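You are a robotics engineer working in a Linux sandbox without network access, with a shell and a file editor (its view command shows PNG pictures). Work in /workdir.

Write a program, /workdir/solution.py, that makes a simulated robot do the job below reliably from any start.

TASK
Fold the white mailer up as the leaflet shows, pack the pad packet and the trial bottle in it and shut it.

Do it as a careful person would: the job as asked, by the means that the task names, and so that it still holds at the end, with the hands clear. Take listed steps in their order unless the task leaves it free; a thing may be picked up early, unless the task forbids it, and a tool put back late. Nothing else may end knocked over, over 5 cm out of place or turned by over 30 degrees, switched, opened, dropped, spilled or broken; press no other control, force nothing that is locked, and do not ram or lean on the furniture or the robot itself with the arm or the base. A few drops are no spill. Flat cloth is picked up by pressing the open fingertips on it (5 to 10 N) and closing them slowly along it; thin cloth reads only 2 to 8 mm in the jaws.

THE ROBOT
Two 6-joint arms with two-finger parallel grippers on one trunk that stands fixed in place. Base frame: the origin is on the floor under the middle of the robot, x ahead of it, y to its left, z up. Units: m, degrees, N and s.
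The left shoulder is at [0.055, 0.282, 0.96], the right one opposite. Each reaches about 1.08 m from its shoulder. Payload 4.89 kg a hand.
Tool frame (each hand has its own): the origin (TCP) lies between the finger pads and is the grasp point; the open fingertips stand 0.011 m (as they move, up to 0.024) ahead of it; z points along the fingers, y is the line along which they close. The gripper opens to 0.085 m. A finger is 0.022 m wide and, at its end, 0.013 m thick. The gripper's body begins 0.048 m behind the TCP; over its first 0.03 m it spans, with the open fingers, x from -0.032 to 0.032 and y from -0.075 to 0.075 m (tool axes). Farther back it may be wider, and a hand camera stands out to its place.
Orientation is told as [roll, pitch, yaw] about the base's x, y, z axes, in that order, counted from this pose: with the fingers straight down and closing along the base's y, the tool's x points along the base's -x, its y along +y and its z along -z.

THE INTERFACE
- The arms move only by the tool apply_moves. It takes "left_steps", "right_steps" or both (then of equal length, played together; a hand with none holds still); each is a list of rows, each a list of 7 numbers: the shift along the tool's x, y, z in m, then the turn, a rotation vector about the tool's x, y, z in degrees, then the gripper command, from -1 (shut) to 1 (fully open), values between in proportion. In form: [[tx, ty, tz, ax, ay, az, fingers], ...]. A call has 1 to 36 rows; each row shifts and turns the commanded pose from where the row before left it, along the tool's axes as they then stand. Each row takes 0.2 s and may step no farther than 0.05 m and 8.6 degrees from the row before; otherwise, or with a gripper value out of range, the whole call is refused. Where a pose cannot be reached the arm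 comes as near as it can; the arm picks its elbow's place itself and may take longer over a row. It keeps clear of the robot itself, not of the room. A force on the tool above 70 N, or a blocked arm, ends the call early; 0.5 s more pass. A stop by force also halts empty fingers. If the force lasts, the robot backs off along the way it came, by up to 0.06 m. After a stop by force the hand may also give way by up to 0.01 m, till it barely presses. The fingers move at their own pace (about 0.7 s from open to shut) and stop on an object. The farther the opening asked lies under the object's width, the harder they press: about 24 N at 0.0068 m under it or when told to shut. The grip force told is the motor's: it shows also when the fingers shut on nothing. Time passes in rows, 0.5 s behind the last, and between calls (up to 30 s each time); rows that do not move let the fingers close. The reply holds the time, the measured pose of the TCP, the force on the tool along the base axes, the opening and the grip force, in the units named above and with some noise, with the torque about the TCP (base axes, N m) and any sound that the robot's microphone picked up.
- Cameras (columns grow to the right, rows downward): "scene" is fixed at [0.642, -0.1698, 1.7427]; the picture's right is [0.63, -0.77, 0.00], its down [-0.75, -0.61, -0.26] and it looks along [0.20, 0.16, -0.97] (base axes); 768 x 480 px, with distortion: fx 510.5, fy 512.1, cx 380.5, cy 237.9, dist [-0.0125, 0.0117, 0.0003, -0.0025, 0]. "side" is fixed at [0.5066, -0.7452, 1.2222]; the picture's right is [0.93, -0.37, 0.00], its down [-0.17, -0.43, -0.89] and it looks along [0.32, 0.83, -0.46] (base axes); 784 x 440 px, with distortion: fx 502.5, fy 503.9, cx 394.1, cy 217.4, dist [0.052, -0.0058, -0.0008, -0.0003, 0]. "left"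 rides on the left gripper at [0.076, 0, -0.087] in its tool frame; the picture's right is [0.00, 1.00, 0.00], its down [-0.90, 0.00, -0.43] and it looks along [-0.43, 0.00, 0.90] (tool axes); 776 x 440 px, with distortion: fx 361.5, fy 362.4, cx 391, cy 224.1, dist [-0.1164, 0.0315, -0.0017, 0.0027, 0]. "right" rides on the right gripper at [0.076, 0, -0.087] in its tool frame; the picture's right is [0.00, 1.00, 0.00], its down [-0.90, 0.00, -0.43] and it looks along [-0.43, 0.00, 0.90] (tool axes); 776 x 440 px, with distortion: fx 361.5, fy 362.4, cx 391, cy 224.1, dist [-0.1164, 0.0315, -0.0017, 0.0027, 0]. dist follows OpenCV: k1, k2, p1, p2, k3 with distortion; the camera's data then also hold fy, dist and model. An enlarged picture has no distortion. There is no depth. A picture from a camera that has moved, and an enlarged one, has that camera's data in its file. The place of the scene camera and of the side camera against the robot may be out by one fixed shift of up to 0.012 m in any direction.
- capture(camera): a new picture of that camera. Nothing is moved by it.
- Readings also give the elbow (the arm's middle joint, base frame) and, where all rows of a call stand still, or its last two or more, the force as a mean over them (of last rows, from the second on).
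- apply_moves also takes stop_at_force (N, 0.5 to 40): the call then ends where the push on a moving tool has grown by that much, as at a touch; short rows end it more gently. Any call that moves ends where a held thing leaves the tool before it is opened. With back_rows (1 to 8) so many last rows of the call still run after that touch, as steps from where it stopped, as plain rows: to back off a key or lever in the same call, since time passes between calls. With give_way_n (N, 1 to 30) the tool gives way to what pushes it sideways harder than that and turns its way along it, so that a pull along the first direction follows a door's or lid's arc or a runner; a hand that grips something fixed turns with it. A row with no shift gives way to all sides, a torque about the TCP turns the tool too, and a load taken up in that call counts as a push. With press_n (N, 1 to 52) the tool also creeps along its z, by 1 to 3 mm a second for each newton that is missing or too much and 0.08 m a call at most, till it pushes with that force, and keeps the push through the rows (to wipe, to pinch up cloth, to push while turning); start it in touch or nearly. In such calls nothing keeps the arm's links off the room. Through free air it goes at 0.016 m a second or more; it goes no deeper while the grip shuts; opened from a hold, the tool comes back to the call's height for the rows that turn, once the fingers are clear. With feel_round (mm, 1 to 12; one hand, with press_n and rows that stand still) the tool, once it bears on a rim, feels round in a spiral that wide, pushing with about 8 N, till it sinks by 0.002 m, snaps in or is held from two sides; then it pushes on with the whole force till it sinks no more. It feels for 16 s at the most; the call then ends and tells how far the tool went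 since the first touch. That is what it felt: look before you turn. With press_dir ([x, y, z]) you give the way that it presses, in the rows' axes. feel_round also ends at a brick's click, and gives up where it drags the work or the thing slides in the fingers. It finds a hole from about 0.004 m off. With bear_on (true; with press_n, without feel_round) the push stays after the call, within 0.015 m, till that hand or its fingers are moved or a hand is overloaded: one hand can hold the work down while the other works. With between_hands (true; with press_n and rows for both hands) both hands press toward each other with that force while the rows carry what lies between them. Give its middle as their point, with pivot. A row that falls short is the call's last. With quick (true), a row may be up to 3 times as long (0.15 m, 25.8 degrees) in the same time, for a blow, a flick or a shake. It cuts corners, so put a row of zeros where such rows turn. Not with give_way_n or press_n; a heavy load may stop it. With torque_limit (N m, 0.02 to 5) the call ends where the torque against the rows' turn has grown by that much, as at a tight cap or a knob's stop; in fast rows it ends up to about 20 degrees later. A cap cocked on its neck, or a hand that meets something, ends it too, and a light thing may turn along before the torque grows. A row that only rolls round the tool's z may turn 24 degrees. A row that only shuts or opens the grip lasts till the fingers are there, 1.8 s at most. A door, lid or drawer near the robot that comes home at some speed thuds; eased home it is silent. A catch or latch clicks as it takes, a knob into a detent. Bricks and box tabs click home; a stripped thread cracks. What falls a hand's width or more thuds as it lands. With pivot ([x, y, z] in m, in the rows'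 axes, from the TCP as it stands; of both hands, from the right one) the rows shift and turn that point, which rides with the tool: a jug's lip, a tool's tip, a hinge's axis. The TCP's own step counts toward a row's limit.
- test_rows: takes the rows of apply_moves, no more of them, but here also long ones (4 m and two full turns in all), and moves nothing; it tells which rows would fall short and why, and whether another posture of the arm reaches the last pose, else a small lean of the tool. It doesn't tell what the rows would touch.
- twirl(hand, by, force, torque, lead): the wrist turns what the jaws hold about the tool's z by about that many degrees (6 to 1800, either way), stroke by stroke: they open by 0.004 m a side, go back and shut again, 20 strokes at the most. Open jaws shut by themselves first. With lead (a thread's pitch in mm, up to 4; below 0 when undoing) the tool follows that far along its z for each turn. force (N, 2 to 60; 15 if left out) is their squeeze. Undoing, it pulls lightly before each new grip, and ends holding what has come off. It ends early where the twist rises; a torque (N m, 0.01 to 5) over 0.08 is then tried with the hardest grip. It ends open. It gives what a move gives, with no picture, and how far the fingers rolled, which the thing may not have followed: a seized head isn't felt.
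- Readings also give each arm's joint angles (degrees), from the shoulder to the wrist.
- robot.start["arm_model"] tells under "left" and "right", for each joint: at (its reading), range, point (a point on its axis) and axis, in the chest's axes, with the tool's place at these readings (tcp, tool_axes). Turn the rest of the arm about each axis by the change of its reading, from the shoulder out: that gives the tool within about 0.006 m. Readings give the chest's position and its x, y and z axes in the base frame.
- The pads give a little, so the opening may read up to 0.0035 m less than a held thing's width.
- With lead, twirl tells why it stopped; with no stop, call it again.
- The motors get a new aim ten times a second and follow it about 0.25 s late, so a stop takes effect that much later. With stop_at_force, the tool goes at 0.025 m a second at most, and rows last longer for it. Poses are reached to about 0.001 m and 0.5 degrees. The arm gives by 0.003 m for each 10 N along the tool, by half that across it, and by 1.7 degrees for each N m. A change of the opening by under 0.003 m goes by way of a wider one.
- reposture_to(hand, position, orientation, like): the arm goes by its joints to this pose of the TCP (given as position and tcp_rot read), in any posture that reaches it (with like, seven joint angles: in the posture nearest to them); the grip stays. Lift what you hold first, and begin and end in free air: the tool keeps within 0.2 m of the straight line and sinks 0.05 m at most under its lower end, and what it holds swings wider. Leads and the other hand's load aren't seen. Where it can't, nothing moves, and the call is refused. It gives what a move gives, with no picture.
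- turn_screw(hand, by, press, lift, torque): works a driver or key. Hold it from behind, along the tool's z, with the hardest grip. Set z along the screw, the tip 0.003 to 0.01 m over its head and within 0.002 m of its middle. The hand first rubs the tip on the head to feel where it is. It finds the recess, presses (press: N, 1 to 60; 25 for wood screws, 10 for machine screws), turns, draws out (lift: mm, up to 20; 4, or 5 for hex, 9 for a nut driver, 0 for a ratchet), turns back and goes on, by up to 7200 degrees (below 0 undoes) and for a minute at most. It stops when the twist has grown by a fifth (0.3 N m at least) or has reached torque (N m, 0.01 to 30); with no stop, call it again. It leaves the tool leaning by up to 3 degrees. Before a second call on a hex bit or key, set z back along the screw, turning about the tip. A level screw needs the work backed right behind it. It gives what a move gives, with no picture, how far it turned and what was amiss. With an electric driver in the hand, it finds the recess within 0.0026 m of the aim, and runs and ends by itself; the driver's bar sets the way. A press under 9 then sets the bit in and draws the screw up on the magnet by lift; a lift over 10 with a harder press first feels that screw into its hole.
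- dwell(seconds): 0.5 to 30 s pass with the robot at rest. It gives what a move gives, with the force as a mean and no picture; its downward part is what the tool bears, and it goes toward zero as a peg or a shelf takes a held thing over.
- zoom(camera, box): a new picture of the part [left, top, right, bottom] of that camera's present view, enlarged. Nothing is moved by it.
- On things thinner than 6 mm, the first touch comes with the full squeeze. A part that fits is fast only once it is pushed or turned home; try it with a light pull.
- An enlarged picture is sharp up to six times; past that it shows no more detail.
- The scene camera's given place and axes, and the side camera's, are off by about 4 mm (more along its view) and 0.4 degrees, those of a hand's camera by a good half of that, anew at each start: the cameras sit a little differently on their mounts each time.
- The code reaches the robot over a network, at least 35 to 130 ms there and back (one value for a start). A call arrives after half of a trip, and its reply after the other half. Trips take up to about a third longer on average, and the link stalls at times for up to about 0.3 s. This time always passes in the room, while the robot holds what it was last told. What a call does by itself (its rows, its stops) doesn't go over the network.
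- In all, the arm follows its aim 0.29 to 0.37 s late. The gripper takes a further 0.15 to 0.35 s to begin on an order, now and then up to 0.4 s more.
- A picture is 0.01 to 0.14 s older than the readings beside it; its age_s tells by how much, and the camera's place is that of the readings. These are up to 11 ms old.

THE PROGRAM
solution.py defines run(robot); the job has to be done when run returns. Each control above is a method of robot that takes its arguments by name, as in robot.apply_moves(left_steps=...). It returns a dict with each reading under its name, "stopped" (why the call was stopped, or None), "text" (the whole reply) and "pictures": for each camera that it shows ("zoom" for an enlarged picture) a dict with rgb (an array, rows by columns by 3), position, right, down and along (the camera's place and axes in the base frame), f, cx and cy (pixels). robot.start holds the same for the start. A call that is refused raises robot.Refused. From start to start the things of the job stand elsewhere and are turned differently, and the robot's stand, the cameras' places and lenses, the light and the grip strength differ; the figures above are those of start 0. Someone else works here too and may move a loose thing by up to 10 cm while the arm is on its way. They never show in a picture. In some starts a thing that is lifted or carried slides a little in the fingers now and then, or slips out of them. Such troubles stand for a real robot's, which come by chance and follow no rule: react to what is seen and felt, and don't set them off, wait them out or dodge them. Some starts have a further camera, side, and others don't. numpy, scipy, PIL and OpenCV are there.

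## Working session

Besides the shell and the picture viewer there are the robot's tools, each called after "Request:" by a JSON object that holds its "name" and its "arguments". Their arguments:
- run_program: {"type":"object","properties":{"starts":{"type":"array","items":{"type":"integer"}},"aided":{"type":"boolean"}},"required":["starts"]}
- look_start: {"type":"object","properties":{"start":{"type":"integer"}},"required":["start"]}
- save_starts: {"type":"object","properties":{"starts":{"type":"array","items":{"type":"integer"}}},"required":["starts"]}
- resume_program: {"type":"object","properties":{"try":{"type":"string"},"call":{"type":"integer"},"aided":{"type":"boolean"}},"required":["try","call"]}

Start 0 reads:
t: 0.0
left_position: [0.601, 0.2647, 0.9812]
left_tcp_rot: [0.0, 0.0, 0.0]
left_ft_force: [-0.5, -0.5, 0.1]
left_ft_torque: [-0.04, -0.02, 0.01]
left_width: 0.0853
left_grasp_force: 0.0
left_joint angles: [2.2, 11.6, 0.0, 101.3, 113.0, 90.0, 2.2]
left_elbow: [0.1458, 0.4102, 1.3779]
right_position: [0.5502, -0.2906, 0.9836]
right_tcp_rot: [0.0, 0.0, 0.0]
right_ft_force: [0.0, -0.1, -0.4]
right_ft_torque: [0.03, -0.01, 0.01]
right_width: 0.0853
right_grasp_force: 0.0
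right_joint angles: [-0.6, 4.1, 0.0, 109.7, 113.8, 90.0, -0.6]
right_elbow: [0.0918, -0.416, 1.3867]
chest position: [-0.0001, -0.0001, 0.96]
chest axes: [[1.0, 0.0, 0.0], [0.0, 1.0, 0.0], [0.0, 0.0, 1.0]]
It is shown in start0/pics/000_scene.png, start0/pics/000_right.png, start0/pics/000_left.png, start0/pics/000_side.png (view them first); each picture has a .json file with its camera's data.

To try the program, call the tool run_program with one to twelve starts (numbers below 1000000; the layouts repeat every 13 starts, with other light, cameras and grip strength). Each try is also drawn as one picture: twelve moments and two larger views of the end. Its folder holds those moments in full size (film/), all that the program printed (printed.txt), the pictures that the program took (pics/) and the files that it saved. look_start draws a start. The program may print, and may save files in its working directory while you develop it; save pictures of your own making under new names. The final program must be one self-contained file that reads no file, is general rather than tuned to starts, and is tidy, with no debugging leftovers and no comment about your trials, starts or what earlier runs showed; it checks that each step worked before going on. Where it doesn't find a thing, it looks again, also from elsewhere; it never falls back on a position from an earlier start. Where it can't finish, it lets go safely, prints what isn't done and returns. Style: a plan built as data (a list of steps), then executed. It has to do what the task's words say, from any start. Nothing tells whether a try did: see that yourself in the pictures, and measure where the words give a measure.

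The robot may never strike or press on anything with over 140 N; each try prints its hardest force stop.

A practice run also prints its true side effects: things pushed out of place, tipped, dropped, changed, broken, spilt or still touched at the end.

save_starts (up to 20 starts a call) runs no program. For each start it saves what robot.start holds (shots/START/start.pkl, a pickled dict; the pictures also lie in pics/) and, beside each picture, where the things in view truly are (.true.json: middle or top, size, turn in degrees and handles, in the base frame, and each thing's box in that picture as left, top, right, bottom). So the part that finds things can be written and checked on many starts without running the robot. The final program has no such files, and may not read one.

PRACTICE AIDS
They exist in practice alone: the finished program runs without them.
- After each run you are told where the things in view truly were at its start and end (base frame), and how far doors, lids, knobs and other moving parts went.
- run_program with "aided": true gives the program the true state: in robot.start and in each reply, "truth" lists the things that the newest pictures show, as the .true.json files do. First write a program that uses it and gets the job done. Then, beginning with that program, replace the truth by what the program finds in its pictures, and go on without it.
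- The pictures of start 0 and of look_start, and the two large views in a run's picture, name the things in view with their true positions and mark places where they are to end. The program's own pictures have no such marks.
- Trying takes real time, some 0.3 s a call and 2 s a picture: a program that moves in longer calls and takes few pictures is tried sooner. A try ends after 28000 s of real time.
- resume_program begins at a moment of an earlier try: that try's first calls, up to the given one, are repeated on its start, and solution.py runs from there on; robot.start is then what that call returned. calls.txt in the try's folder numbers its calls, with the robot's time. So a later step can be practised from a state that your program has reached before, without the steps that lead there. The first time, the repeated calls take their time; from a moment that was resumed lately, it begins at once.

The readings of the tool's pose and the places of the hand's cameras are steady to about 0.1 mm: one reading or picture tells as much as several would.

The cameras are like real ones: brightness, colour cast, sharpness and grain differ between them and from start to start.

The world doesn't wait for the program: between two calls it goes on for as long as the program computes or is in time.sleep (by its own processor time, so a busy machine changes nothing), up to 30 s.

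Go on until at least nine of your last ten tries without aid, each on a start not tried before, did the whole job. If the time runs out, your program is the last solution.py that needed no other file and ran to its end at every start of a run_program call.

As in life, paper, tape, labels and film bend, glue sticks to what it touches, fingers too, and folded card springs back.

```bash
cd /workdir; ls -laR . | head -50; nproc; free -g; python3 -V
```

```text
.:
total 16
drwxr-xr-x  4 agent agent 4096 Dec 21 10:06 .
drwxr-xr-x 22 root  root  4096 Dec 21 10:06 ..
drwxr-xr-x  2 agent agent 4096 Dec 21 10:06 pics
drwxr-xr-x  3 agent agent 4096 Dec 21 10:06 start0

./pics:
total 8
drwxr-xr-x 2 agent agent 4096 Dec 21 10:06 .
drwxr-xr-x 4 agent agent 4096 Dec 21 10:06 ..

./start0:
total 12
drwxr-xr-x 3 agent agent 4096 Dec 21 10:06 .
drwxr-xr-x 4 agent agent 4096 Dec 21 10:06 ..
drwxr-xr-x 2 agent agent 4096 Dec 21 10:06 pics

./start0/pics:
total 1728
drwxr-xr-x 2 agent agent   4096 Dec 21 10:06 .
drwxr-xr-x 3 agent agent   4096 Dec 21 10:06 ..
-rw-r--r-- 1 agent agent    274 Jan  1  1970 000_left.json
-rw-r--r-- 1 agent agent 405912 Jan  1  1970 000_left.png
-rw-r--r-- 1 agent agent    276 Jan  1  1970 000_right.json
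-rw-r--r-- 1 agent agent 405745 Jan  1  1970 000_right.png
-rw-r--r-- 1 agent agent    275 Jan  1  1970 000_scene.json
-rw-r--r-- 1 agent agent 477445 Jan  1  1970 000_scene.png
-rw-r--r-- 1 agent agent    278 Jan  1  1970 000_side.json
-rw-r--r-- 1 agent agent 444539 Jan  1  1970 000_side.png
2
               total        used        free      shared  buff/cache   available
Mem:               3           0           3           0           0           3
Swap:              0           0           0
Python 3.13.15
```

View /workdir/start0/pics/000_scene.png

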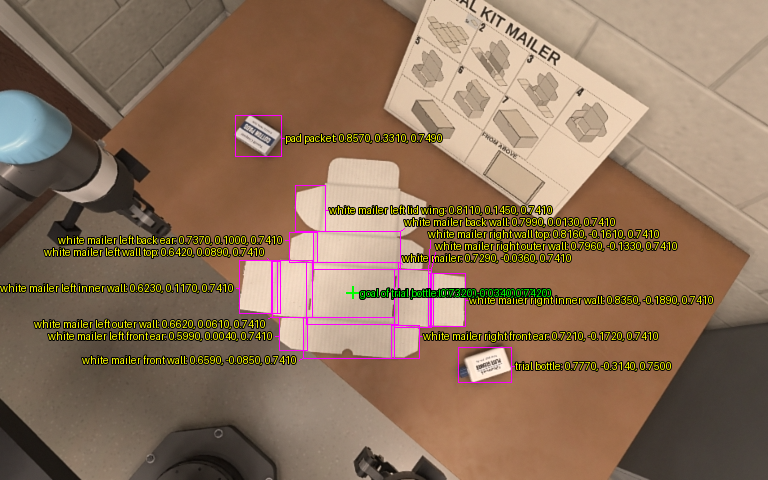

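View /workdir/start0/pics/000_right.png

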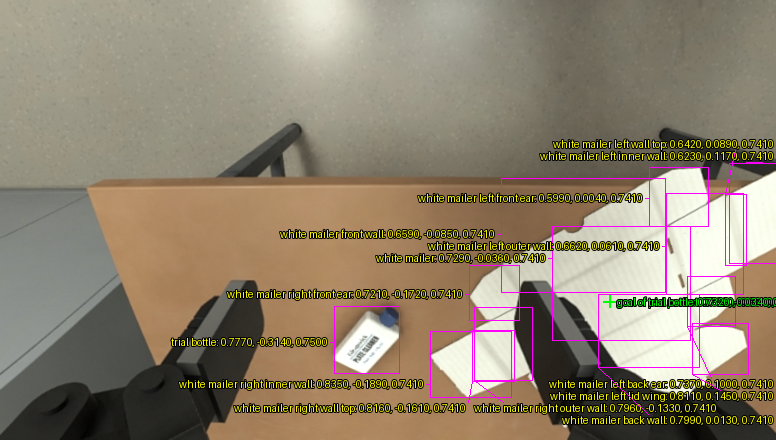

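View /workdir/start0/pics/000_left.png

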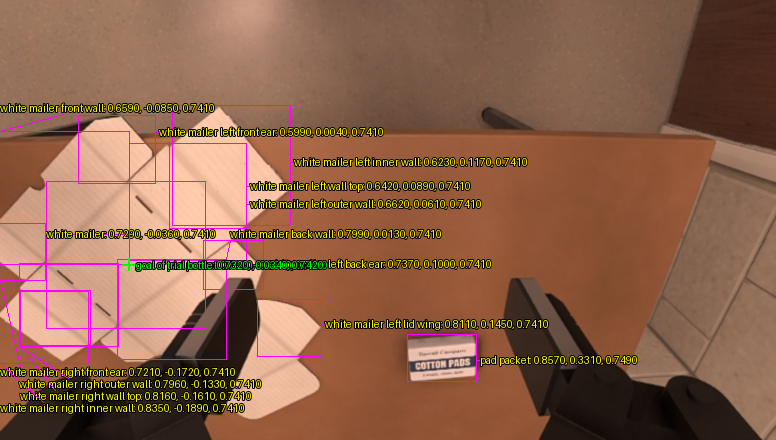

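View /workdir/start0/pics/000_side.png

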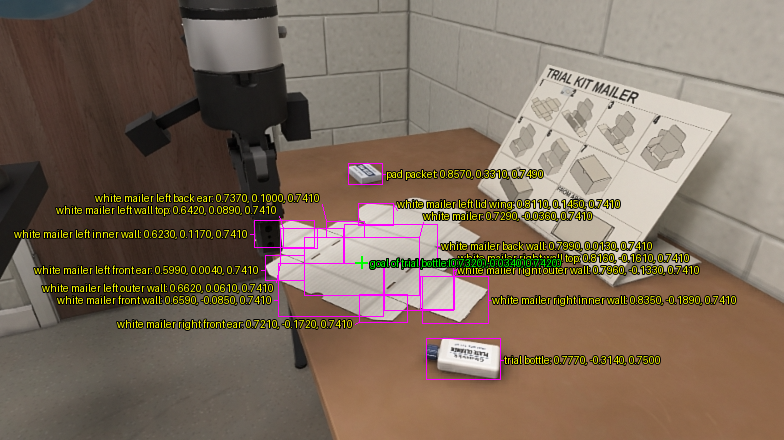

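Request:
{"name": "save_starts", "arguments": {"starts": [0,1,2,3,4,5,6,7,8,9,10,11,12]}}

```text
shots/0: start.pkl, pics/000_scene.true.json, pics/000_right.true.json, pics/000_left.true.json, pics/000_side.true.json
shots/1: start.pkl, pics/000_scene.true.json, pics/000_right.true.json, pics/000_left.true.json, pics/000_side.true.json
shots/2: start.pkl, pics/000_scene.true.json, pics/000_right.true.json, pics/000_left.true.json, pics/000_side.true.json
shots/3: start.pkl, pics/000_scene.true.json, pics/000_right.true.json, pics/000_left.true.json, pics/000_side.true.json
shots/4: start.pkl, pics/000_scene.true.json, pics/000_right.true.json, pics/000_left.true.json, pics/000_side.true.json
shots/5: start.pkl, pics/000_scene.true.json, pics/000_right.true.json, pics/000_left.true.json, pics/000_side.true.json
shots/6: start.pkl, pics/000_scene.true.json, pics/000_right.true.json, pics/000_left.true.json, pics/000_side.true.json
shots/7: start.pkl, pics/000_scene.true.json, pics/000_right.true.json, pics/000_left.true.json, pics/000_side.true.json
shots/8: start.pkl, pics/000_scene.true.json, pics/000_right.true.json, pics/000_left.true.json, pics/000_side.true.json
shots/9: start.pkl, pics/000_scene.true.json, pics/000_right.true.json, pics/000_left.true.json, pics/000_side.true.json
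shots/10: start.pkl, pics/000_scene.true.json, pics/000_right.true.json, pics/000_left.true.json, pics/000_side.true.json
shots/11: start.pkl, pics/000_scene.true.json, pics/000_right.true.json, pics/000_left.true.json, pics/000_side.true.json
shots/12: start.pkl, pics/000_scene.true.json, pics/000_right.true.json, pics/000_left.true.json, pics/000_side.true.json
```

```bash
cd /workdir; cat start0/pics/*.json; ls -R shots | head -40
```

```text
{"position": [0.5257, 0.2638, 1.0682], "right": [-0.0007, 1.0, -0.0008], "down": [0.902, 0.0011, 0.4315], "along": [0.4315, -0.0005, -0.902], "f": 361.5, "cx": 391.0, "cy": 224.1, "fy": 362.4, "dist": [-0.1164, 0.0315, -0.0017, 0.0027, 0], "model": "radial", "age_s": 0.115}{"position": [0.4742, -0.2906, 1.071], "right": [-0.0004, 1.0, -0.0003], "down": [0.9023, 0.0005, 0.4312], "along": [0.4312, -0.0001, -0.9023], "f": 361.5, "cx": 391.0, "cy": 224.1, "fy": 362.4, "dist": [-0.1164, 0.0315, -0.0017, 0.0027, 0], "model": "radial", "age_s": 0.094}{"position": [0.642, -0.1698, 1.7427], "right": [0.6322, -0.7748, 0.0], "down": [-0.7488, -0.611, -0.2568], "along": [0.199, 0.1624, -0.9665], "f": 510.5, "cx": 380.5, "cy": 237.9, "fy": 512.1, "dist": [-0.0125, 0.0117, 0.0003, -0.0025, 0], "model": "radial", "age_s": 0.109}{"position": [0.5066, -0.7452, 1.2222], "right": [0.9309, -0.3654, 0.0], "down": [-0.1681, -0.4284, -0.8878], "along": [0.3244, 0.8264, -0.4602], "f": 502.5, "cx": 394.1, "cy": 217.4, "fy": 503.9, "dist": [0.052, -0.0058, -0.0008, -0.0003, 0], "model": "radial", "age_s": 0.096}shots:
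0
1
10
11
12
2
3
4
5
6
7
8
9

shots/0:
pics
start.pkl

shots/0/pics:
000_left.json
000_left.png
000_left.true.json
000_right.json
000_right.png
000_right.true.json
000_scene.json
000_scene.png
000_scene.true.json
000_side.json
000_side.png
000_side.true.json

shots/1:
pics
start.pkl

shots/1/pics:
000_left.json
000_left.png
```

```bash
cd /workdir; cat shots/0/pics/000_scene.true.json; echo; python3 -c "
import pickle
d=pickle.load(open('shots/0/start.pkl','rb'))
for k,v in d.items():
    if k=='pictures':
        for c,p in v.items():
            print(c,{a:(b if a!='rgb' else b.shape) for a,b in p.items()})
    else: print(k,':',v)
"; pip list 2>/dev/null
```

```text
{"time_s": 0.0, "things": [{"name": "white mailer", "centre": [0.729, -0.036, 0.741], "size": [0.171, 0.107, 0.002], "yaw": -55.0, "tilt": 0, "foot_top_z": [0.74, 0.742], "box": [306, 262, 398, 324]}, {"name": "pad packet", "centre": [0.857, 0.331, 0.749], "size": [0.08, 0.055, 0.019], "yaw": 96.0, "tilt": 0, "foot_top_z": [0.74, 0.759], "box": [235, 115, 281, 156]}, {"name": "white mailer inside", "top": [0.732, -0.034, 0.742], "size": [0.132, 0.081], "yaw": -55.0}, {"name": "trial bottle", "centre": [0.777, -0.314, 0.75], "size": [0.095, 0.046, 0.02], "yaw": 146.0, "tilt": 0, "foot_top_z": [0.74, 0.76], "box": [458, 347, 511, 382]}, {"name": "white mailer left inner wall", "centre": [0.623, 0.117, 0.741], "handles": [[0.609, 0.137, 0.741]], "moves": "turns", "axis": [0.82, 0.57, 0.0], "pivot": [0.641, 0.091, 0.741], "now": -0.0, "shut_open": [90.0, 0.0], "box": [239, 260, 277, 313]}, {"name": "white mailer left wall top", "centre": [0.642, 0.089, 0.741], "moves": "turns", "axis": [0.82, 0.57, 0.0], "pivot": [0.644, 0.087, 0.741], "now": -0.0, "shut_open": [90.0, 0.0], "box": [271, 261, 280, 313]}, {"name":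 "white mailer right front ear", "centre": [0.721, -0.172, 0.741], "handles": [[0.734, -0.184, 0.741]], "moves": "turns", "axis": [-0.82, -0.57, 0.0], "pivot": [0.706, -0.154, 0.741], "now": -0.0, "shut_open": [90.0, 0.0], "box": [391, 325, 419, 358]}, {"name": "white mailer left outer wall", "centre": [0.662, 0.061, 0.741], "moves": "turns", "axis": [0.82, 0.57, 0.0], "pivot": [0.68, 0.034, 0.741], "now": -0.0, "shut_open": [90.0, 0.0], "box": [272, 260, 312, 317]}, {"name": "white mailer left back ear", "centre": [0.737, 0.1, 0.741], "handles": [[0.723, 0.112, 0.741]], "moves": "turns", "axis": [0.82, 0.57, 0.0], "pivot": [0.752, 0.081, 0.741], "now": 0.0, "shut_open": [90.0, 0.0], "box": [289, 232, 317, 262]}, {"name": "white mailer front wall", "centre": [0.659, -0.085, 0.741], "moves": "turns", "axis": [-0.57, 0.82, 0.0], "pivot": [0.685, -0.067, 0.741], "now": 0.0, "shut_open": [90.0, 0.0], "box": [303, 317, 394, 358]}, {"name": "white mailer left lid wing", "centre": [0.811, 0.145, 0.741], "handles": [[0.806, 0.17, 0.741]], "moves": "turns", "axis": [0.82, 0.57, 0.0], "pivot": [0.824, 0.124, 0.741], "now": 0.0, "shut_open": [90.0, 0.0], "box": [295, 185, 325, 231]}, {"name": "white mailer left front ear", "centre": [0.599, 0.004, 0.741], "handles": [[0.592, 0.021, 0.741]], "moves": "turns", "axis": [0.82, 0.57, 0.0], "pivot": [0.611, -0.016, 0.741], "now": -0.0, "shut_open": [90.0, 0.0], "box": [279, 317, 307, 350]}, {"name": "white mailer right outer wall", "centre": [0.796, -0.133, 0.741], "moves": "turns", "axis": [-0.82, -0.57, 0.0], "pivot": [0.778, -0.107, 0.741], "now": -0.0, "shut_open": [90.0, 0.0], "box": [394, 269, 431, 327]}, {"name": "white mailer right wall top", "centre": [0.816, -0.161, 0.741], "moves": "turns", "axis": [-0.82, -0.57, 0.0], "pivot":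 [0.814, -0.159, 0.741], "now": 0.0, "shut_open": [90.0, 0.0], "box": [428, 273, 433, 326]}, {"name": "white mailer right inner wall", "centre": [0.835, -0.189, 0.741], "handles": [[0.848, -0.209, 0.741]], "moves": "turns", "axis": [-0.82, -0.57, 0.0], "pivot": [0.817, -0.163, 0.741], "now": 0.0, "shut_open": [90.0, 0.0], "box": [430, 273, 465, 326]}, {"name": "white mailer back wall", "centre": [0.799, 0.013, 0.741], "moves": "turns", "axis": [0.57, -0.82, 0.0], "pivot": [0.773, -0.006, 0.741], "now": -0.0, "shut_open": [90.0, 0.0], "box": [313, 231, 400, 269]}]}
stopped : None
text : t: 0.0
left_position: [0.601, 0.2647, 0.9812]
left_tcp_rot: [0.0, 0.0, 0.0]
left_ft_force: [-0.5, -0.5, 0.1]
left_ft_torque: [-0.04, -0.02, 0.01]
left_width: 0.0853
left_grasp_force: 0.0
left_joint angles: [2.2, 11.6, 0.0, 101.3, 113.0, 90.0, 2.2]
left_elbow: [0.1458, 0.4102, 1.3779]
right_position: [0.5502, -0.2906, 0.9836]
right_tcp_rot: [0.0, 0.0, 0.0]
right_ft_force: [0.0, -0.1, -0.4]
right_ft_torque: [0.03, -0.01, 0.01]
right_width: 0.0853
right_grasp_force: 0.0
right_joint angles: [-0.6, 4.1, 0.0, 109.7, 113.8, 90.0, -0.6]
right_elbow: [0.0918, -0.416, 1.3867]
chest position: [-0.0001, -0.0001, 0.96]
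chest axes: [[1.0, 0.0, 0.0], [0.0, 1.0, 0.0], [0.0, 0.0, 1.0]]
t : 0.0
left_position : [0.601, 0.2647, 0.9812]
left_tcp_rot : [0.0, 0.0, 0.0]
left_ft_force : [-0.5, -0.5, 0.1]
left_ft_torque : [-0.04, -0.02, 0.01]
left_width : 0.0853
left_grasp_force : 0.0
left_joint angles : [2.2, 11.6, 0.0, 101.3, 113.0, 90.0, 2.2]
left_elbow : [0.1458, 0.4102, 1.3779]
right_position : [0.5502, -0.2906, 0.9836]
right_tcp_rot : [0.0, 0.0, 0.0]
right_ft_force : [0.0, -0.1, -0.4]
right_ft_torque : [0.03, -0.01, 0.01]
right_width : 0.0853
right_grasp_force : 0.0
right_joint angles : [-0.6, 4.1, 0.0, 109.7, 113.8, 90.0, -0.6]
right_elbow : [0.0918, -0.416, 1.3867]
chest position : [-0.0001, -0.0001, 0.96]
chest axes : [[1.0, 0.0, 0.0], [0.0, 1.0, 0.0], [0.0, 0.0, 1.0]]
scene {'position': array([ 0.642 , -0.1698,  1.7427]), 'right': array([ 0.6322, -0.7748,  0.    ]), 'down': array([-0.7488, -0.611 , -0.2568]), 'along': array([ 0.199 ,  0.1624, -0.9665]), 'f': 510.5, 'cx': 380.5, 'cy': 237.9, 'fy': 512.1, 'dist': array([-0.0125,  0.0117,  0.0003, -0.0025,  0.    ]), 'model': 'radial', 'age_s': 0.109, 'rgb': (480, 768, 3)}
right {'position': array([ 0.4742, -0.2906,  1.071 ]), 'right': array([-4.e-04,  1.e+00, -3.e-04]), 'down': array([9.023e-01, 5.000e-04, 4.312e-01]), 'along': array([ 4.312e-01, -1.000e-04, -9.023e-01]), 'f': 361.5, 'cx': 391.0, 'cy': 224.1, 'fy': 362.4, 'dist': array([-0.1164,  0.0315, -0.0017,  0.0027,  0.    ]), 'model': 'radial', 'age_s': 0.094, 'rgb': (440, 776, 3)}
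left {'position': array([0.5257, 0.2638, 1.0682]), 'right': array([-7.e-04,  1.e+00, -8.e-04]), 'down': array([0.902 , 0.0011, 0.4315]), 'along': array([ 4.315e-01, -5.000e-04, -9.020e-01]), 'f': 361.5, 'cx': 391.0, 'cy': 224.1, 'fy': 362.4, 'dist': array([-0.1164,  0.0315, -0.0017,  0.0027,  0.    ]), 'model': 'radial', 'age_s': 0.115, 'rgb': (440, 776, 3)}
side {'position': array([ 0.5066, -0.7452,  1.2222]), 'right': array([ 0.9309, -0.3654,  0.    ]), 'down': array([-0.1681, -0.4284, -0.8878]), 'along': array([ 0.3244,  0.8264, -0.4602]), 'f': 502.5, 'cx': 394.1, 'cy': 217.4, 'fy': 503.9, 'dist': array([ 0.052 , -0.0058, -0.0008, -0.0003,  0.    ]), 'model': 'radial', 'age_s': 0.096, 'rgb': (440, 784, 3)}
arm_model : {'left': {'at': [2.23, 11.64, 0.0, 101.32, 112.98, 89.98, 2.25], 'range': [[-170.0, 170.0], [-95.0, 112.0], [0.0, 0.0], [2.0, 164.0], [-66.0, 273.0], [-170.0, 170.0], [-175.0, 175.0]], 'point': [[0.06, 0.42, 0.0], [0.0546, 0.2821, 0.0], [0.0546, 0.2821, 0.0], [0.1454, 0.4097, 0.4163], [0.5061, 0.3956, 0.2633], [0.5011, 0.2687, 0.2633], [0.6011, 0.2648, 0.1634]], 'axis': [[0.0, 0.0, -1.0], [0.039, 0.9992, 0.0], [0.0, 0.0, 0.0], [0.039, 0.9992, 0.0], [-0.039, -0.9992, 0.0], [0.9992, -0.039, 0.0004], [-0.0004, 0.0003, 1.0]], 'slides': [False, False, False, False, False, False, False], 'tcp': [0.6011, 0.2647, 0.0213], 'tool_axes': [[-1.0, -0.0002, -0.0004], [-0.0002, 1.0, -0.0003], [0.0004, -0.0003, -1.0]]}, 'right': {'at': [-0.56, 4.09, 0.0, 109.73, 113.82, 90.0, -0.56], 'range': [[-170.0, 170.0], [-95.0, 112.0], [0.0, 0.0], [2.0, 164.0], [-66.0, 273.0], [-170.0, 170.0], [-175.0, 175.0]], 'point': [[0.06, -0.42, 0.0], [0.0613, -0.282, 0.0], [0.0613, -0.282, 0.0], [0.0904, -0.4133, 0.4239], [0.449, -0.4168, 0.2656], [0.4502, -0.2898, 0.2656], [0.5502, -0.2907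, 0.1656]], 'axis': [[0.0, 0.0, 1.0], [0.0097, 1.0, 0.0], [0.0, 0.0, 0.0], [0.0097, 1.0, 0.0], [-0.0097, -1.0, 0.0], [-1.0, 0.0097, 0.0], [0.0, 0.0, -1.0]], 'slides': [False, False, False, False, False, False, False], 'tcp': [0.5502, -0.2907, 0.0236], 'tool_axes': [[-1.0, 0.0, 0.0], [0.0, 1.0, 0.0], [0.0, 0.0, -1.0]]}}
```

```bash
cd /workdir; mkdir -p tmp; python3 -c "
from PIL import Image
W=Image.new('RGB',(768*3,480*3))
for i in range(9):
    W.paste(Image.open(f'shots/{i}/pics/000_scene.png'),((i%3)*768,(i//3)*480))
W.save('tmp/m1.png')
W=Image.new('RGB',(768*2,480*2))
for i in range(4):
    W.paste(Image.open(f'shots/{i+9}/pics/000_scene.png'),((i%2)*768,(i//2)*480))
W.save('tmp/m2.png')
"
```

```text
(no output)
```

View /workdir/tmp/m1.png

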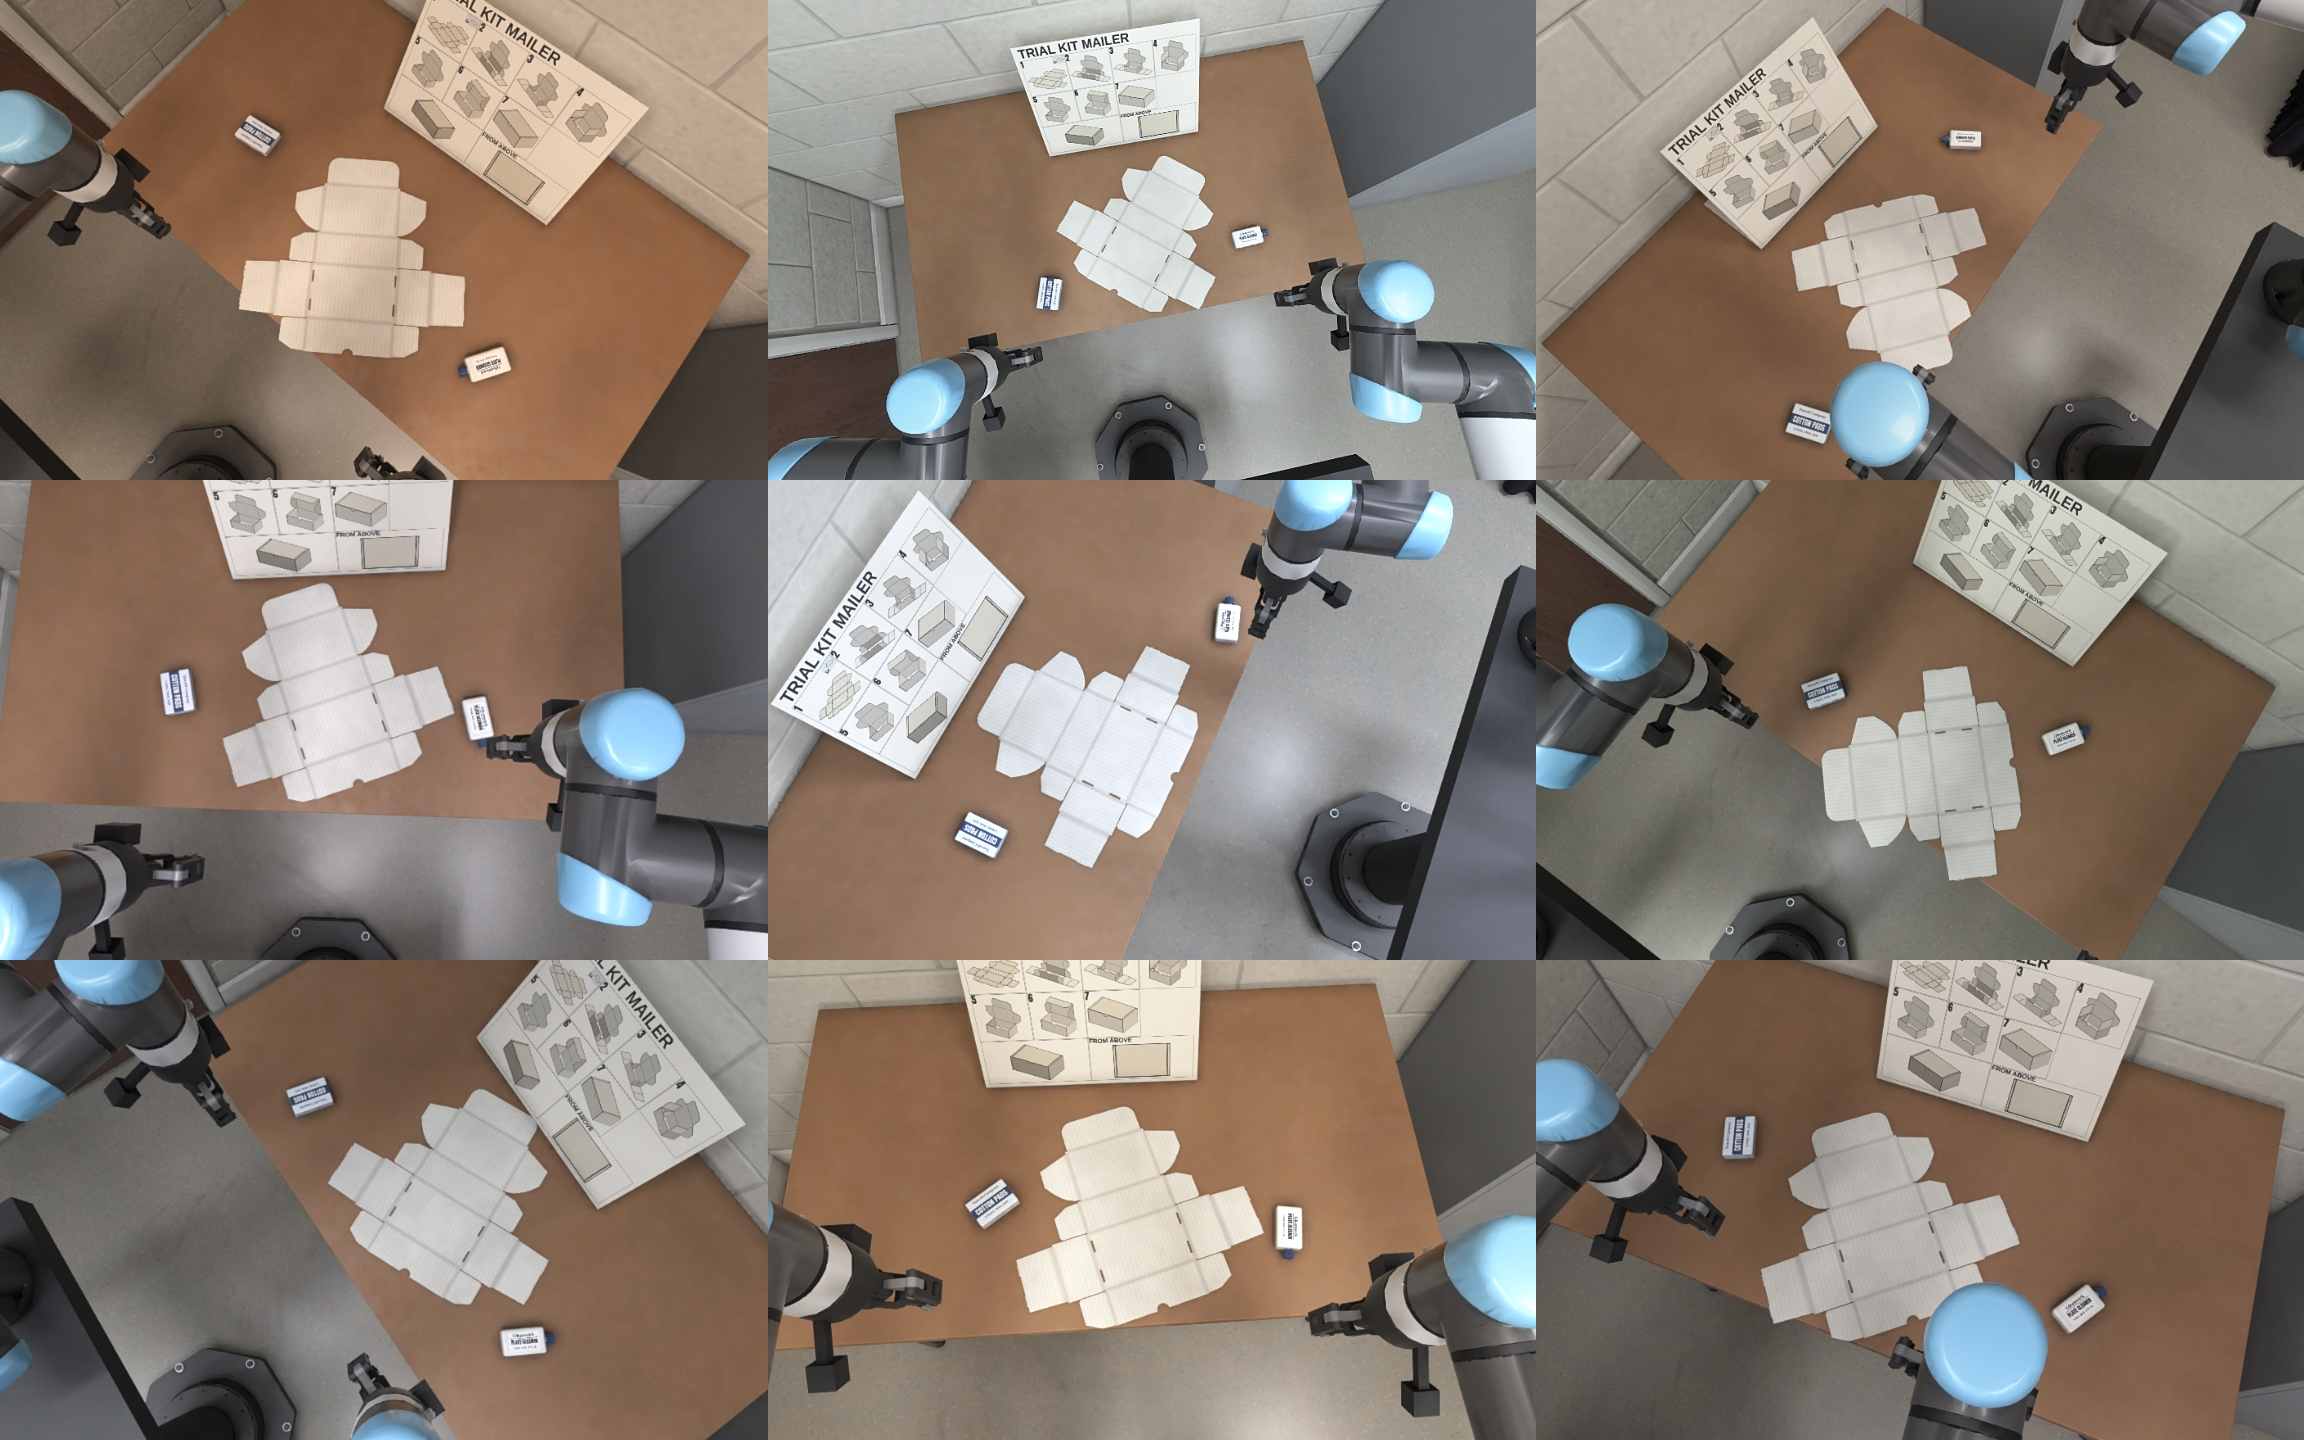

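View /workdir/tmp/m2.png

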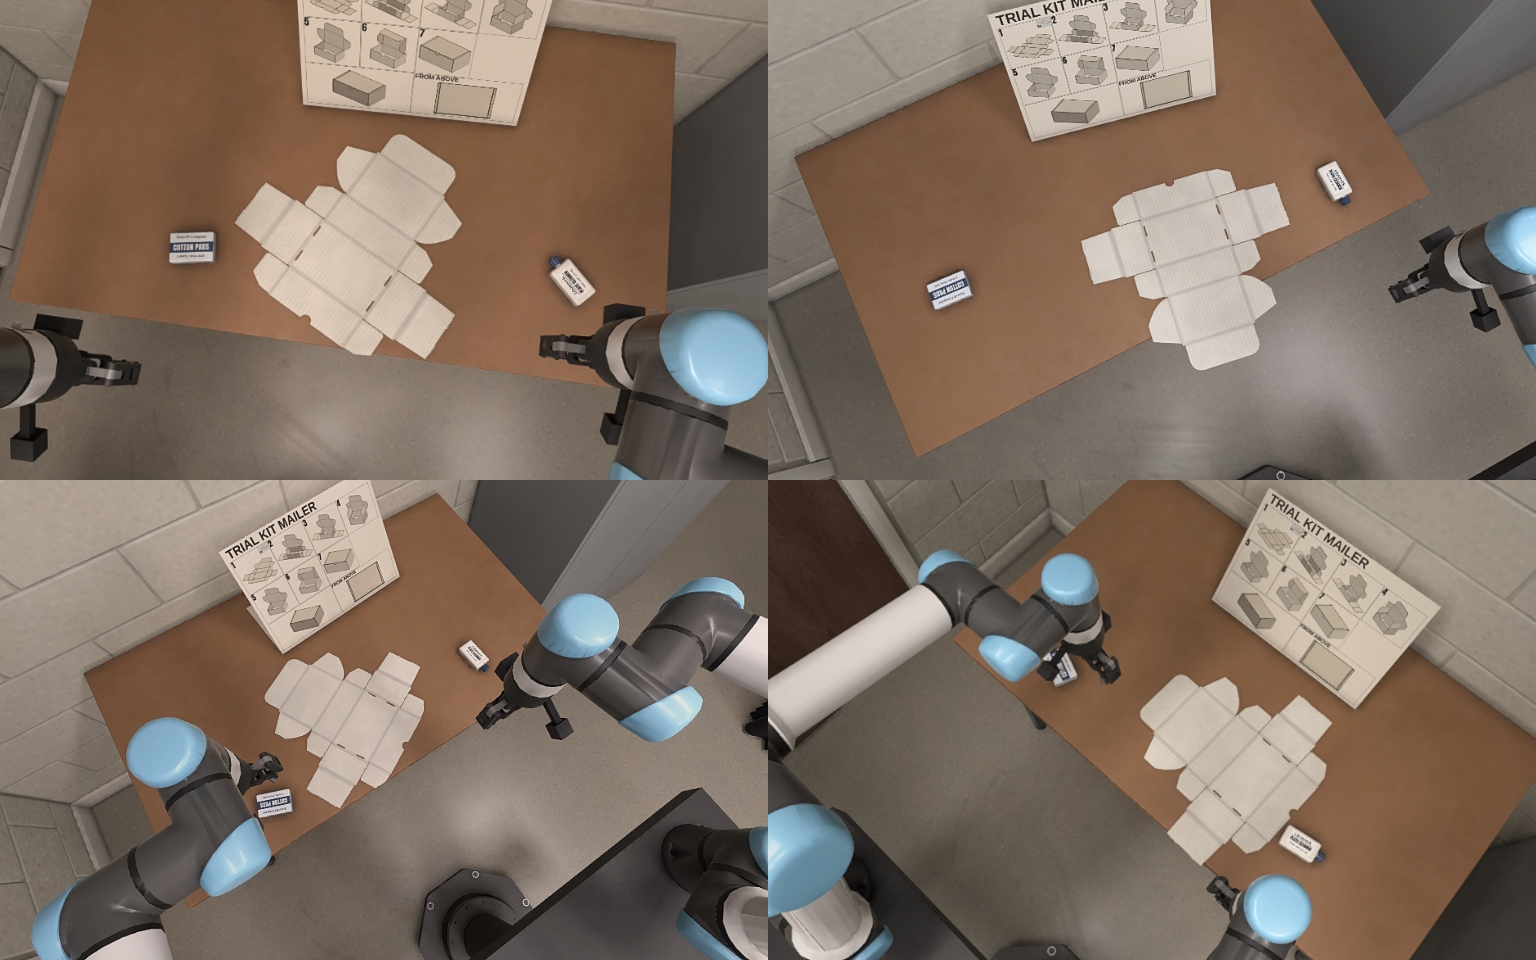

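```bash
cd /workdir; python3 -c "
import json,glob,pickle
for i in range(13):
    T={}
    for f in glob.glob(f'shots/{i}/pics/*.true.json'):
        for t in json.load(open(f))['things']: T[t['name']]=t
    d=pickle.load(open(f'shots/{i}/start.pkl','rb'))
    print(i,list(d['pictures']),d['chest position'],d['left_position'],d['right_position'])
    for n in ['white mailer','pad packet','trial bottle']:
        t=T.get(n)
        if t: print('   ',n,t['centre'],t['size'],t['yaw'])
    if i==0 or i==4: print([n for n in T])
    allN=globals().setdefault('allN',set()); allN|=set(T)
print(allN)
"; python3 -c "
import importlib
for m in ['mujoco','matplotlib','scipy','cv2','numba','skimage','torch','sklearn']:
    try: print(m,importlib.import_module(m).__version__)
    except Exception as e: print(m,'no')
"; which gcc g++ cc
```

```text
0 ['scene', 'right', 'left', 'side'] [-0.0001, -0.0001, 0.96] [0.601, 0.2647, 0.9812] [0.5502, -0.2906, 0.9836]
    white mailer [0.729, -0.036, 0.741] [0.171, 0.107, 0.002] -55.0
    pad packet [0.857, 0.331, 0.749] [0.08, 0.055, 0.019] 96.0
    trial bottle [0.777, -0.314, 0.75] [0.095, 0.046, 0.02] 146.0
['white mailer', 'pad packet', 'white mailer inside', 'trial bottle', 'white mailer left inner wall', 'white mailer left wall top', 'white mailer right front ear', 'white mailer left outer wall', 'white mailer left back ear', 'white mailer front wall', 'white mailer left lid wing', 'white mailer left front ear', 'white mailer right outer wall', 'white mailer right wall top', 'white mailer right inner wall', 'white mailer back wall']
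1 ['scene', 'right', 'left', 'side'] [0.0002, -0.0, 0.9599] [0.5894, 0.1661, 1.0171] [0.5993, -0.4141, 1.0225]
    white mailer [0.768, -0.103, 0.741] [0.171, 0.107, 0.002] -130.0
    pad packet [0.708, 0.136, 0.749] [0.08, 0.055, 0.019] 163.0
    trial bottle [0.752, -0.415, 0.75] [0.095, 0.046, 0.02] -88.0
2 ['scene', 'right', 'left', 'side'] [-0.0, -0.0002, 0.9601] [0.5744, 0.2686, 1.0802] [0.6435, -0.3257, 1.0541]
    white mailer [0.828, -0.017, 0.741] [0.171, 0.107, 0.002] 51.0
    pad packet [0.726, 0.37, 0.749] [0.08, 0.055, 0.019] -160.0
    trial bottle [0.856, -0.351, 0.75] [0.095, 0.046, 0.02] 33.0
3 ['scene', 'right', 'left', 'side'] [-0.0001, 0.0, 0.9601] [0.5436, 0.1362, 1.0639] [0.6983, -0.3499, 1.0273]
    white mailer [0.757, -0.059, 0.741] [0.171, 0.107, 0.002] -69.0
    pad packet [0.81, 0.25, 0.749] [0.08, 0.055, 0.019] -168.0
    trial bottle [0.771, -0.324, 0.75] [0.095, 0.046, 0.02] -167.0
4 ['scene', 'right', 'left', 'side'] [0.0, -0.0001, 0.9599] [0.3577, 0.6528, 1.0366] [0.5951, -0.1324, 1.0469]
    white mailer [0.749, 0.106, 0.741] [0.171, 0.107, 0.002] -92.0
    pad packet [0.916, 0.352, 0.749] [0.08, 0.055, 0.019] -1.0
    trial bottle [0.661, -0.228, 0.75] [0.095, 0.046, 0.02] -73.0
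['white mailer', 'pad packet', 'white mailer inside', 'trial bottle', 'white mailer right front ear', 'white mailer right inner wall', 'white mailer right wall top', 'white mailer right outer wall', 'white mailer front wall', 'white mailer right back ear']
5 ['scene', 'right', 'left', 'side'] [0.0001, 0.0001, 0.9601] [0.6551, 0.2775, 1.0195] [0.6524, -0.4085, 1.0609]
    white mailer [0.802, -0.09, 0.741] [0.171, 0.107, 0.002] 42.0
    pad packet [0.775, 0.238, 0.749] [0.08, 0.055, 0.019] -36.0
    trial bottle [0.985, -0.239, 0.75] [0.095, 0.046, 0.02] -35.0
6 ['scene', 'right', 'left', 'side'] [-0.0001, -0.0001, 0.9601] [0.5784, 0.3734, 1.0777] [0.551, -0.1034, 1.0743]
    white mailer [0.787, 0.079, 0.741] [0.171, 0.107, 0.002] -67.0
    pad packet [0.725, 0.424, 0.749] [0.08, 0.055, 0.019] 166.0
    trial bottle [0.794, -0.194, 0.75] [0.095, 0.046, 0.02] -30.0
7 ['scene', 'right', 'left', 'side'] [0.0003, -0.0, 0.9601] [0.5928, 0.2745, 1.0702] [0.5378, -0.2631, 1.0459]
    white mailer [0.73, -0.014, 0.741] [0.171, 0.107, 0.002] -75.0
    pad packet [0.825, 0.251, 0.749] [0.08, 0.055, 0.019] -54.0
    trial bottle [0.737, -0.279, 0.75] [0.095, 0.046, 0.02] 171.0
8 ['scene', 'right', 'left', 'side'] [-0.0001, 0.0, 0.9601] [0.6287, 0.1734, 0.9968] [0.5549, -0.2329, 1.0598]
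    white mailer [0.748, -0.065, 0.741] [0.171, 0.107, 0.002] -50.0
    pad packet [0.857, 0.282, 0.749] [0.08, 0.055, 0.019] 23.0
    trial bottle [0.779, -0.39, 0.75] [0.095, 0.046, 0.02] -33.0
9 ['scene', 'right', 'left', 'side'] [-0.0, 0.0001, 0.96] [0.577, 0.207, 1.0504] [0.6773, -0.411, 1.0425]
    white mailer [0.786, -0.057, 0.741] [0.171, 0.107, 0.002] -117.0
    pad packet [0.783, 0.223, 0.749] [0.08, 0.055, 0.019] -80.0
    trial bottle [0.825, -0.472, 0.75] [0.095, 0.046, 0.02] 46.0
10 ['scene', 'right', 'left', 'side'] [-0.0, -0.0001, 0.9601] [0.4154, 0.5879, 1.1318] [0.5656, -0.3379, 1.0758]
    white mailer [0.854, -0.095, 0.741] [0.171, 0.107, 0.002] 80.0
    pad packet [0.965, 0.397, 0.749] [0.08, 0.055, 0.019] 86.0
    trial bottle [0.8, -0.43, 0.75] [0.095, 0.046, 0.02] 179.0
11 ['scene', 'right', 'left', 'side'] [0.0001, 0.0001, 0.9601] [0.668, 0.298, 1.0289] [0.5355, -0.1659, 1.0521]
    white mailer [0.741, 0.019, 0.741] [0.171, 0.107, 0.002] -62.0
    pad packet [0.691, 0.314, 0.749] [0.08, 0.055, 0.019] 68.0
    trial bottle [0.739, -0.337, 0.75] [0.095, 0.046, 0.02] -176.0
12 ['scene', 'right', 'left', 'side'] [-0.0001, -0.0, 0.9601] [0.6822, 0.2974, 1.0255] [0.5264, -0.1924, 1.0406]
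    white mailer [0.801, -0.044, 0.741] [0.171, 0.107, 0.002] -2.0
    pad packet [0.707, 0.445, 0.749] [0.08, 0.055, 0.019] 67.0
    trial bottle [0.753, -0.217, 0.75] [0.095, 0.046, 0.02] -82.0
{'white mailer tuck flap', 'white mailer left outer wall', 'white mailer right outer wall', 'white mailer left wall top', 'white mailer front wall', 'white mailer', 'pad packet', 'white mailer right back ear', 'white mailer left lid wing', 'white mailer inside', 'white mailer left inner wall', 'white mailer right wall top', 'white mailer right lid wing', 'white mailer left back ear', 'white mailer left front ear', 'white mailer right inner wall', 'white mailer lid', 'white mailer back wall', 'white mailer right front ear', 'trial bottle'}
mujoco 3.10.0
matplotlib no
scipy 1.16.1
cv2 4.12.0
numba no
skimage no
torch no
sklearn nowhich: no gcc in (/usr/local/sbin:/usr/local/bin:/usr/sbin:/usr/bin:/sbin:/bin)
which: no g++ in (/usr/local/sbin:/usr/local/bin:/usr/sbin:/usr/bin:/sbin:/bin)
which: no cc in (/usr/local/sbin:/usr/local/bin:/usr/sbin:/usr/bin:/sbin:/bin)
```

```bash
cd /workdir; cat > solution.py <<'EOF'
import numpy as np
from PIL import Image
def run(robot):
    print(robot.start.get('truth'))
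    print([m for m in dir(robot) if not m.startswith('_')])
    r=robot.zoom(camera='side',box=[470,50,740,290])
    r=robot.zoom(camera='side',box=[510,70,620,160])
    r=robot.zoom(camera='side',box=[600,85,730,185])
    r=robot.zoom(camera='side',box=[490,120,620,210])
    r=robot.zoom(camera='scene',box=[380,0,660,230])
    r=robot.zoom(camera='scene',box=[200,140,520,370])
    print(r['text'])
    print({k:v for k,v in r['pictures']['zoom'].items() if k!='rgb'})
EOF
```

```text
(no output)
```

Request:
{"name": "run_program", "arguments": {"starts": [0], "aided": true}}

```text
start 0: the program ran to its end; ended at 1 s after 6 calls; force stops 0; side effects: none; picture: runs/002_start0/film.png
truly, at the start (base frame, m): white mailer middle [0.729, -0.036, 0.741], turned -55.0 degrees; pad packet middle [0.857, 0.331, 0.749], turned 96.0 degrees; white mailer inside top [0.732, -0.034, 0.742], turned -55.0 degrees; trial bottle middle [0.777, -0.314, 0.75], turned 146.0 degrees; white mailer left inner wall middle [0.623, 0.117, 0.741], turned to -0.0 degrees (shut 90.0, open 0.0); white mailer left wall top middle [0.642, 0.089, 0.741], turned to -0.0 degrees (shut 90.0, open 0.0); white mailer right front ear middle [0.721, -0.172, 0.741], turned to -0.0 degrees (shut 90.0, open 0.0); white mailer left outer wall middle [0.662, 0.061, 0.741], turned to -0.0 degrees (shut 90.0, open 0.0); white mailer left back ear middle [0.737, 0.1, 0.741], turned to 0.0 degrees (shut 90.0, open 0.0); white mailer front wall middle [0.659, -0.085, 0.741], turned to 0.0 degrees (shut 90.0, open 0.0); white mailer left lid wing middle [0.811, 0.145, 0.741], turned to 0.0 degrees (shut 90.0, open 0.0); white mailer left front ear middle [0.599, 0.004, 0.741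], turned to -0.0 degrees (shut 90.0, open 0.0); white mailer right outer wall middle [0.796, -0.133, 0.741], turned to -0.0 degrees (shut 90.0, open 0.0); white mailer right wall top middle [0.816, -0.161, 0.741], turned to 0.0 degrees (shut 90.0, open 0.0); white mailer right inner wall middle [0.835, -0.189, 0.741], turned to 0.0 degrees (shut 90.0, open 0.0); white mailer back wall middle [0.799, 0.013, 0.741], turned to -0.0 degrees (shut 90.0, open 0.0)
truly, at the end (base frame, m): white mailer middle [0.729, -0.036, 0.741], turned -55.0 degrees; pad packet middle [0.857, 0.331, 0.749], turned 96.0 degrees; white mailer inside top [0.732, -0.034, 0.742], turned -55.0 degrees; trial bottle middle [0.777, -0.314, 0.75], turned 146.0 degrees; white mailer left inner wall middle [0.623, 0.117, 0.741], turned to -0.0 degrees (shut 90.0, open 0.0); white mailer left wall top middle [0.642, 0.089, 0.741], turned to -0.0 degrees (shut 90.0, open 0.0); white mailer right front ear middle [0.721, -0.172, 0.741], turned to -0.0 degrees (shut 90.0, open 0.0); white mailer left outer wall middle [0.662, 0.061, 0.741], turned to -0.0 degrees (shut 90.0, open 0.0); white mailer left back ear middle [0.737, 0.1, 0.741], turned to 0.0 degrees (shut 90.0, open 0.0); white mailer front wall middle [0.659, -0.085, 0.741], turned to 0.0 degrees (shut 90.0, open 0.0); white mailer left lid wing middle [0.811, 0.145, 0.741], turned to 0.0 degrees (shut 90.0, open 0.0); white mailer left front ear middle [0.599, 0.004, 0.741], turned to -0.0 degrees (shut 90.0, open 0.0); white mailer right outer wall middle [0.796, -0.133, 0.741], turned to -0.0 degrees (shut 90.0, open 0.0); white mailer right wall top middle [0.816, -0.161, 0.741], turned to 0.0 degrees (shut 90.0, open 0.0); white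 mailer right inner wall middle [0.835, -0.189, 0.741], turned to 0.0 degrees (shut 90.0, open 0.0); white mailer back wall middle [0.799, 0.013, 0.741], turned to -0.0 degrees (shut 90.0, open 0.0)
truly, parts that move: white mailer left inner wall turns from 90 (shut) to 0 (open) degrees: -0 at the start, -0 to -0 on the way, -0 at the end; white mailer left wall top turns from 90 (shut) to 0 (open) degrees: -0 at the start, -0 to -0 on the way, -0 at the end; white mailer right front ear turns from 90 (shut) to 0 (open) degrees: -0 at the start, -0 to -0 on the way, -0 at the end; white mailer left outer wall turns from 90 (shut) to 0 (open) degrees: -0 at the start, -0 to -0 on the way, -0 at the end; white mailer left back ear turns from 90 (shut) to 0 (open) degrees: 0 at the start, 0 to 0 on the way, 0 at the end; white mailer front wall turns from 90 (shut) to 0 (open) degrees: 0 at the start, 0 to 0 on the way, 0 at the end; white mailer left lid wing turns from 90 (shut) to 0 (open) degrees: 0 at the start, 0 to 0 on the way, 0 at the end; white mailer left front ear turns from 90 (shut) to 0 (open) degrees: -0 at the start, -0 to -0 on the way, -0 at the end
rns', 'axis': [0.82, 0.57, 0.0], 'pivot': [0.644, 0.087, 0.741], 'now': -0.0, 'shut_open': [90.0, 0.0]}, {'name': 'white mailer right front ear', 'centre': [0.721, -0.172, 0.741], 'handles': [[0.734, -0.184, 0.741]], 'moves': 'turns', 'axis': [-0.82, -0.57, 0.0], 'pivot': [0.706, -0.154, 0.741], 'now': -0.0, 'shut_open': [90.0, 0.0]}, {'name': 'white mailer left outer wall', 'centre': [0.662, 0.061, 0.741], 'moves': 'turns', 'axis': [0.82, 0.57, 0.0], 'pivot': [0.68, 0.034, 0.741], 'now': -0.0, 'shut_open': [90.0, 0.0]}, {'name': 'white mailer left back ear', 'centre': [0.737, 0.1, 0.741], 'handles': [[0.723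, 0.112, 0.741]], 'moves': 'turns', 'axis': [0.82, 0.57, 0.0], 'pivot': [0.752, 0.081, 0.741], 'now': 0.0, 'shut_open': [90.0, 0.0]}, {'name': 'white mailer front wall', 'centre': [0.659, -0.085, 0.741], 'moves': 'turns', 'axis': [-0.57, 0.82, 0.0], 'pivot': [0.685, -0.067, 0.741], 'now': 0.0, 'shut_open': [90.0, 0.0]}, {'name': 'white mailer left lid wing', 'centre': [0.811, 0.145, 0.741], 'handles': [[0.806, 0.17, 0.741]], 'moves': 'turns', 'axis': [0.82, 0.57, 0.0], 'pivot': [0.824, 0.124, 0.741], 'now': 0.0, 'shut_open': [90.0, 0.0]}, {'name': 'white mailer left front ear', 'centre': [0.599, 0.004, 0.741], 'handles': [[0.592, 0.021, 0.741]], 'moves': 'turns', 'axis': [0.82, 0.57, 0.0], 'pivot': [0.611, -0.016, 0.741], 'now': -0.0, 'shut_open': [90.0, 0.0]}, {'name': 'white mailer right outer wall', 'centre': [0.796, -0.133, 0.741], 'moves': 'turns', 'axis': [-0.82, -0.57, 0.0], 'pivot': [0.778, -0.107, 0.741], 'now': -0.0, 'shut_open': [90.0, 0.0]}, {'name': 'white mailer right wall top', 'centre': [0.816, -0.161, 0.741], 'moves': 'turns', 'axis': [-0.82, -0.57, 0.0], 'pivot': [0.814, -0.159, 0.741], 'now': 0.0, 'shut_open': [90.0, 0.0]}, {'name': 'white mailer right inner wall', 'centre': [0.835, -0.189, 0.741], 'handles': [[0.848, -0.209, 0.741]], 'moves': 'turns', 'axis': [-0.82, -0.57, 0.0], 'pivot': [0.817, -0.163, 0.741], 'now': 0.0, 'shut_open': [90.0, 0.0]}, {'name': 'white mailer back wall', 'centre': [0.799, 0.013, 0.741], 'moves': 'turns', 'axis': [0.57, -0.82, 0.0], 'pivot': [0.773, -0.006, 0.741], 'now': -0.0, 'shut_open': [90.0, 0.0]}]
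['Refused', 'start']
2.09 times; it has an f, cx and cy of its own
{'position': array([ 0.642 , -0.1698,  1.7427]), 'right': array([ 0.6322, -0.7748,  0.    ]), 'down': array([-0.7488, -0.611 , -0.2568]), 'along': array([ 0.199 ,  0.1624, -0.9665]), 'f': 1065.8, 'cx': 425.9, 'cy': 204.3, 'age_s': 0.116}
```

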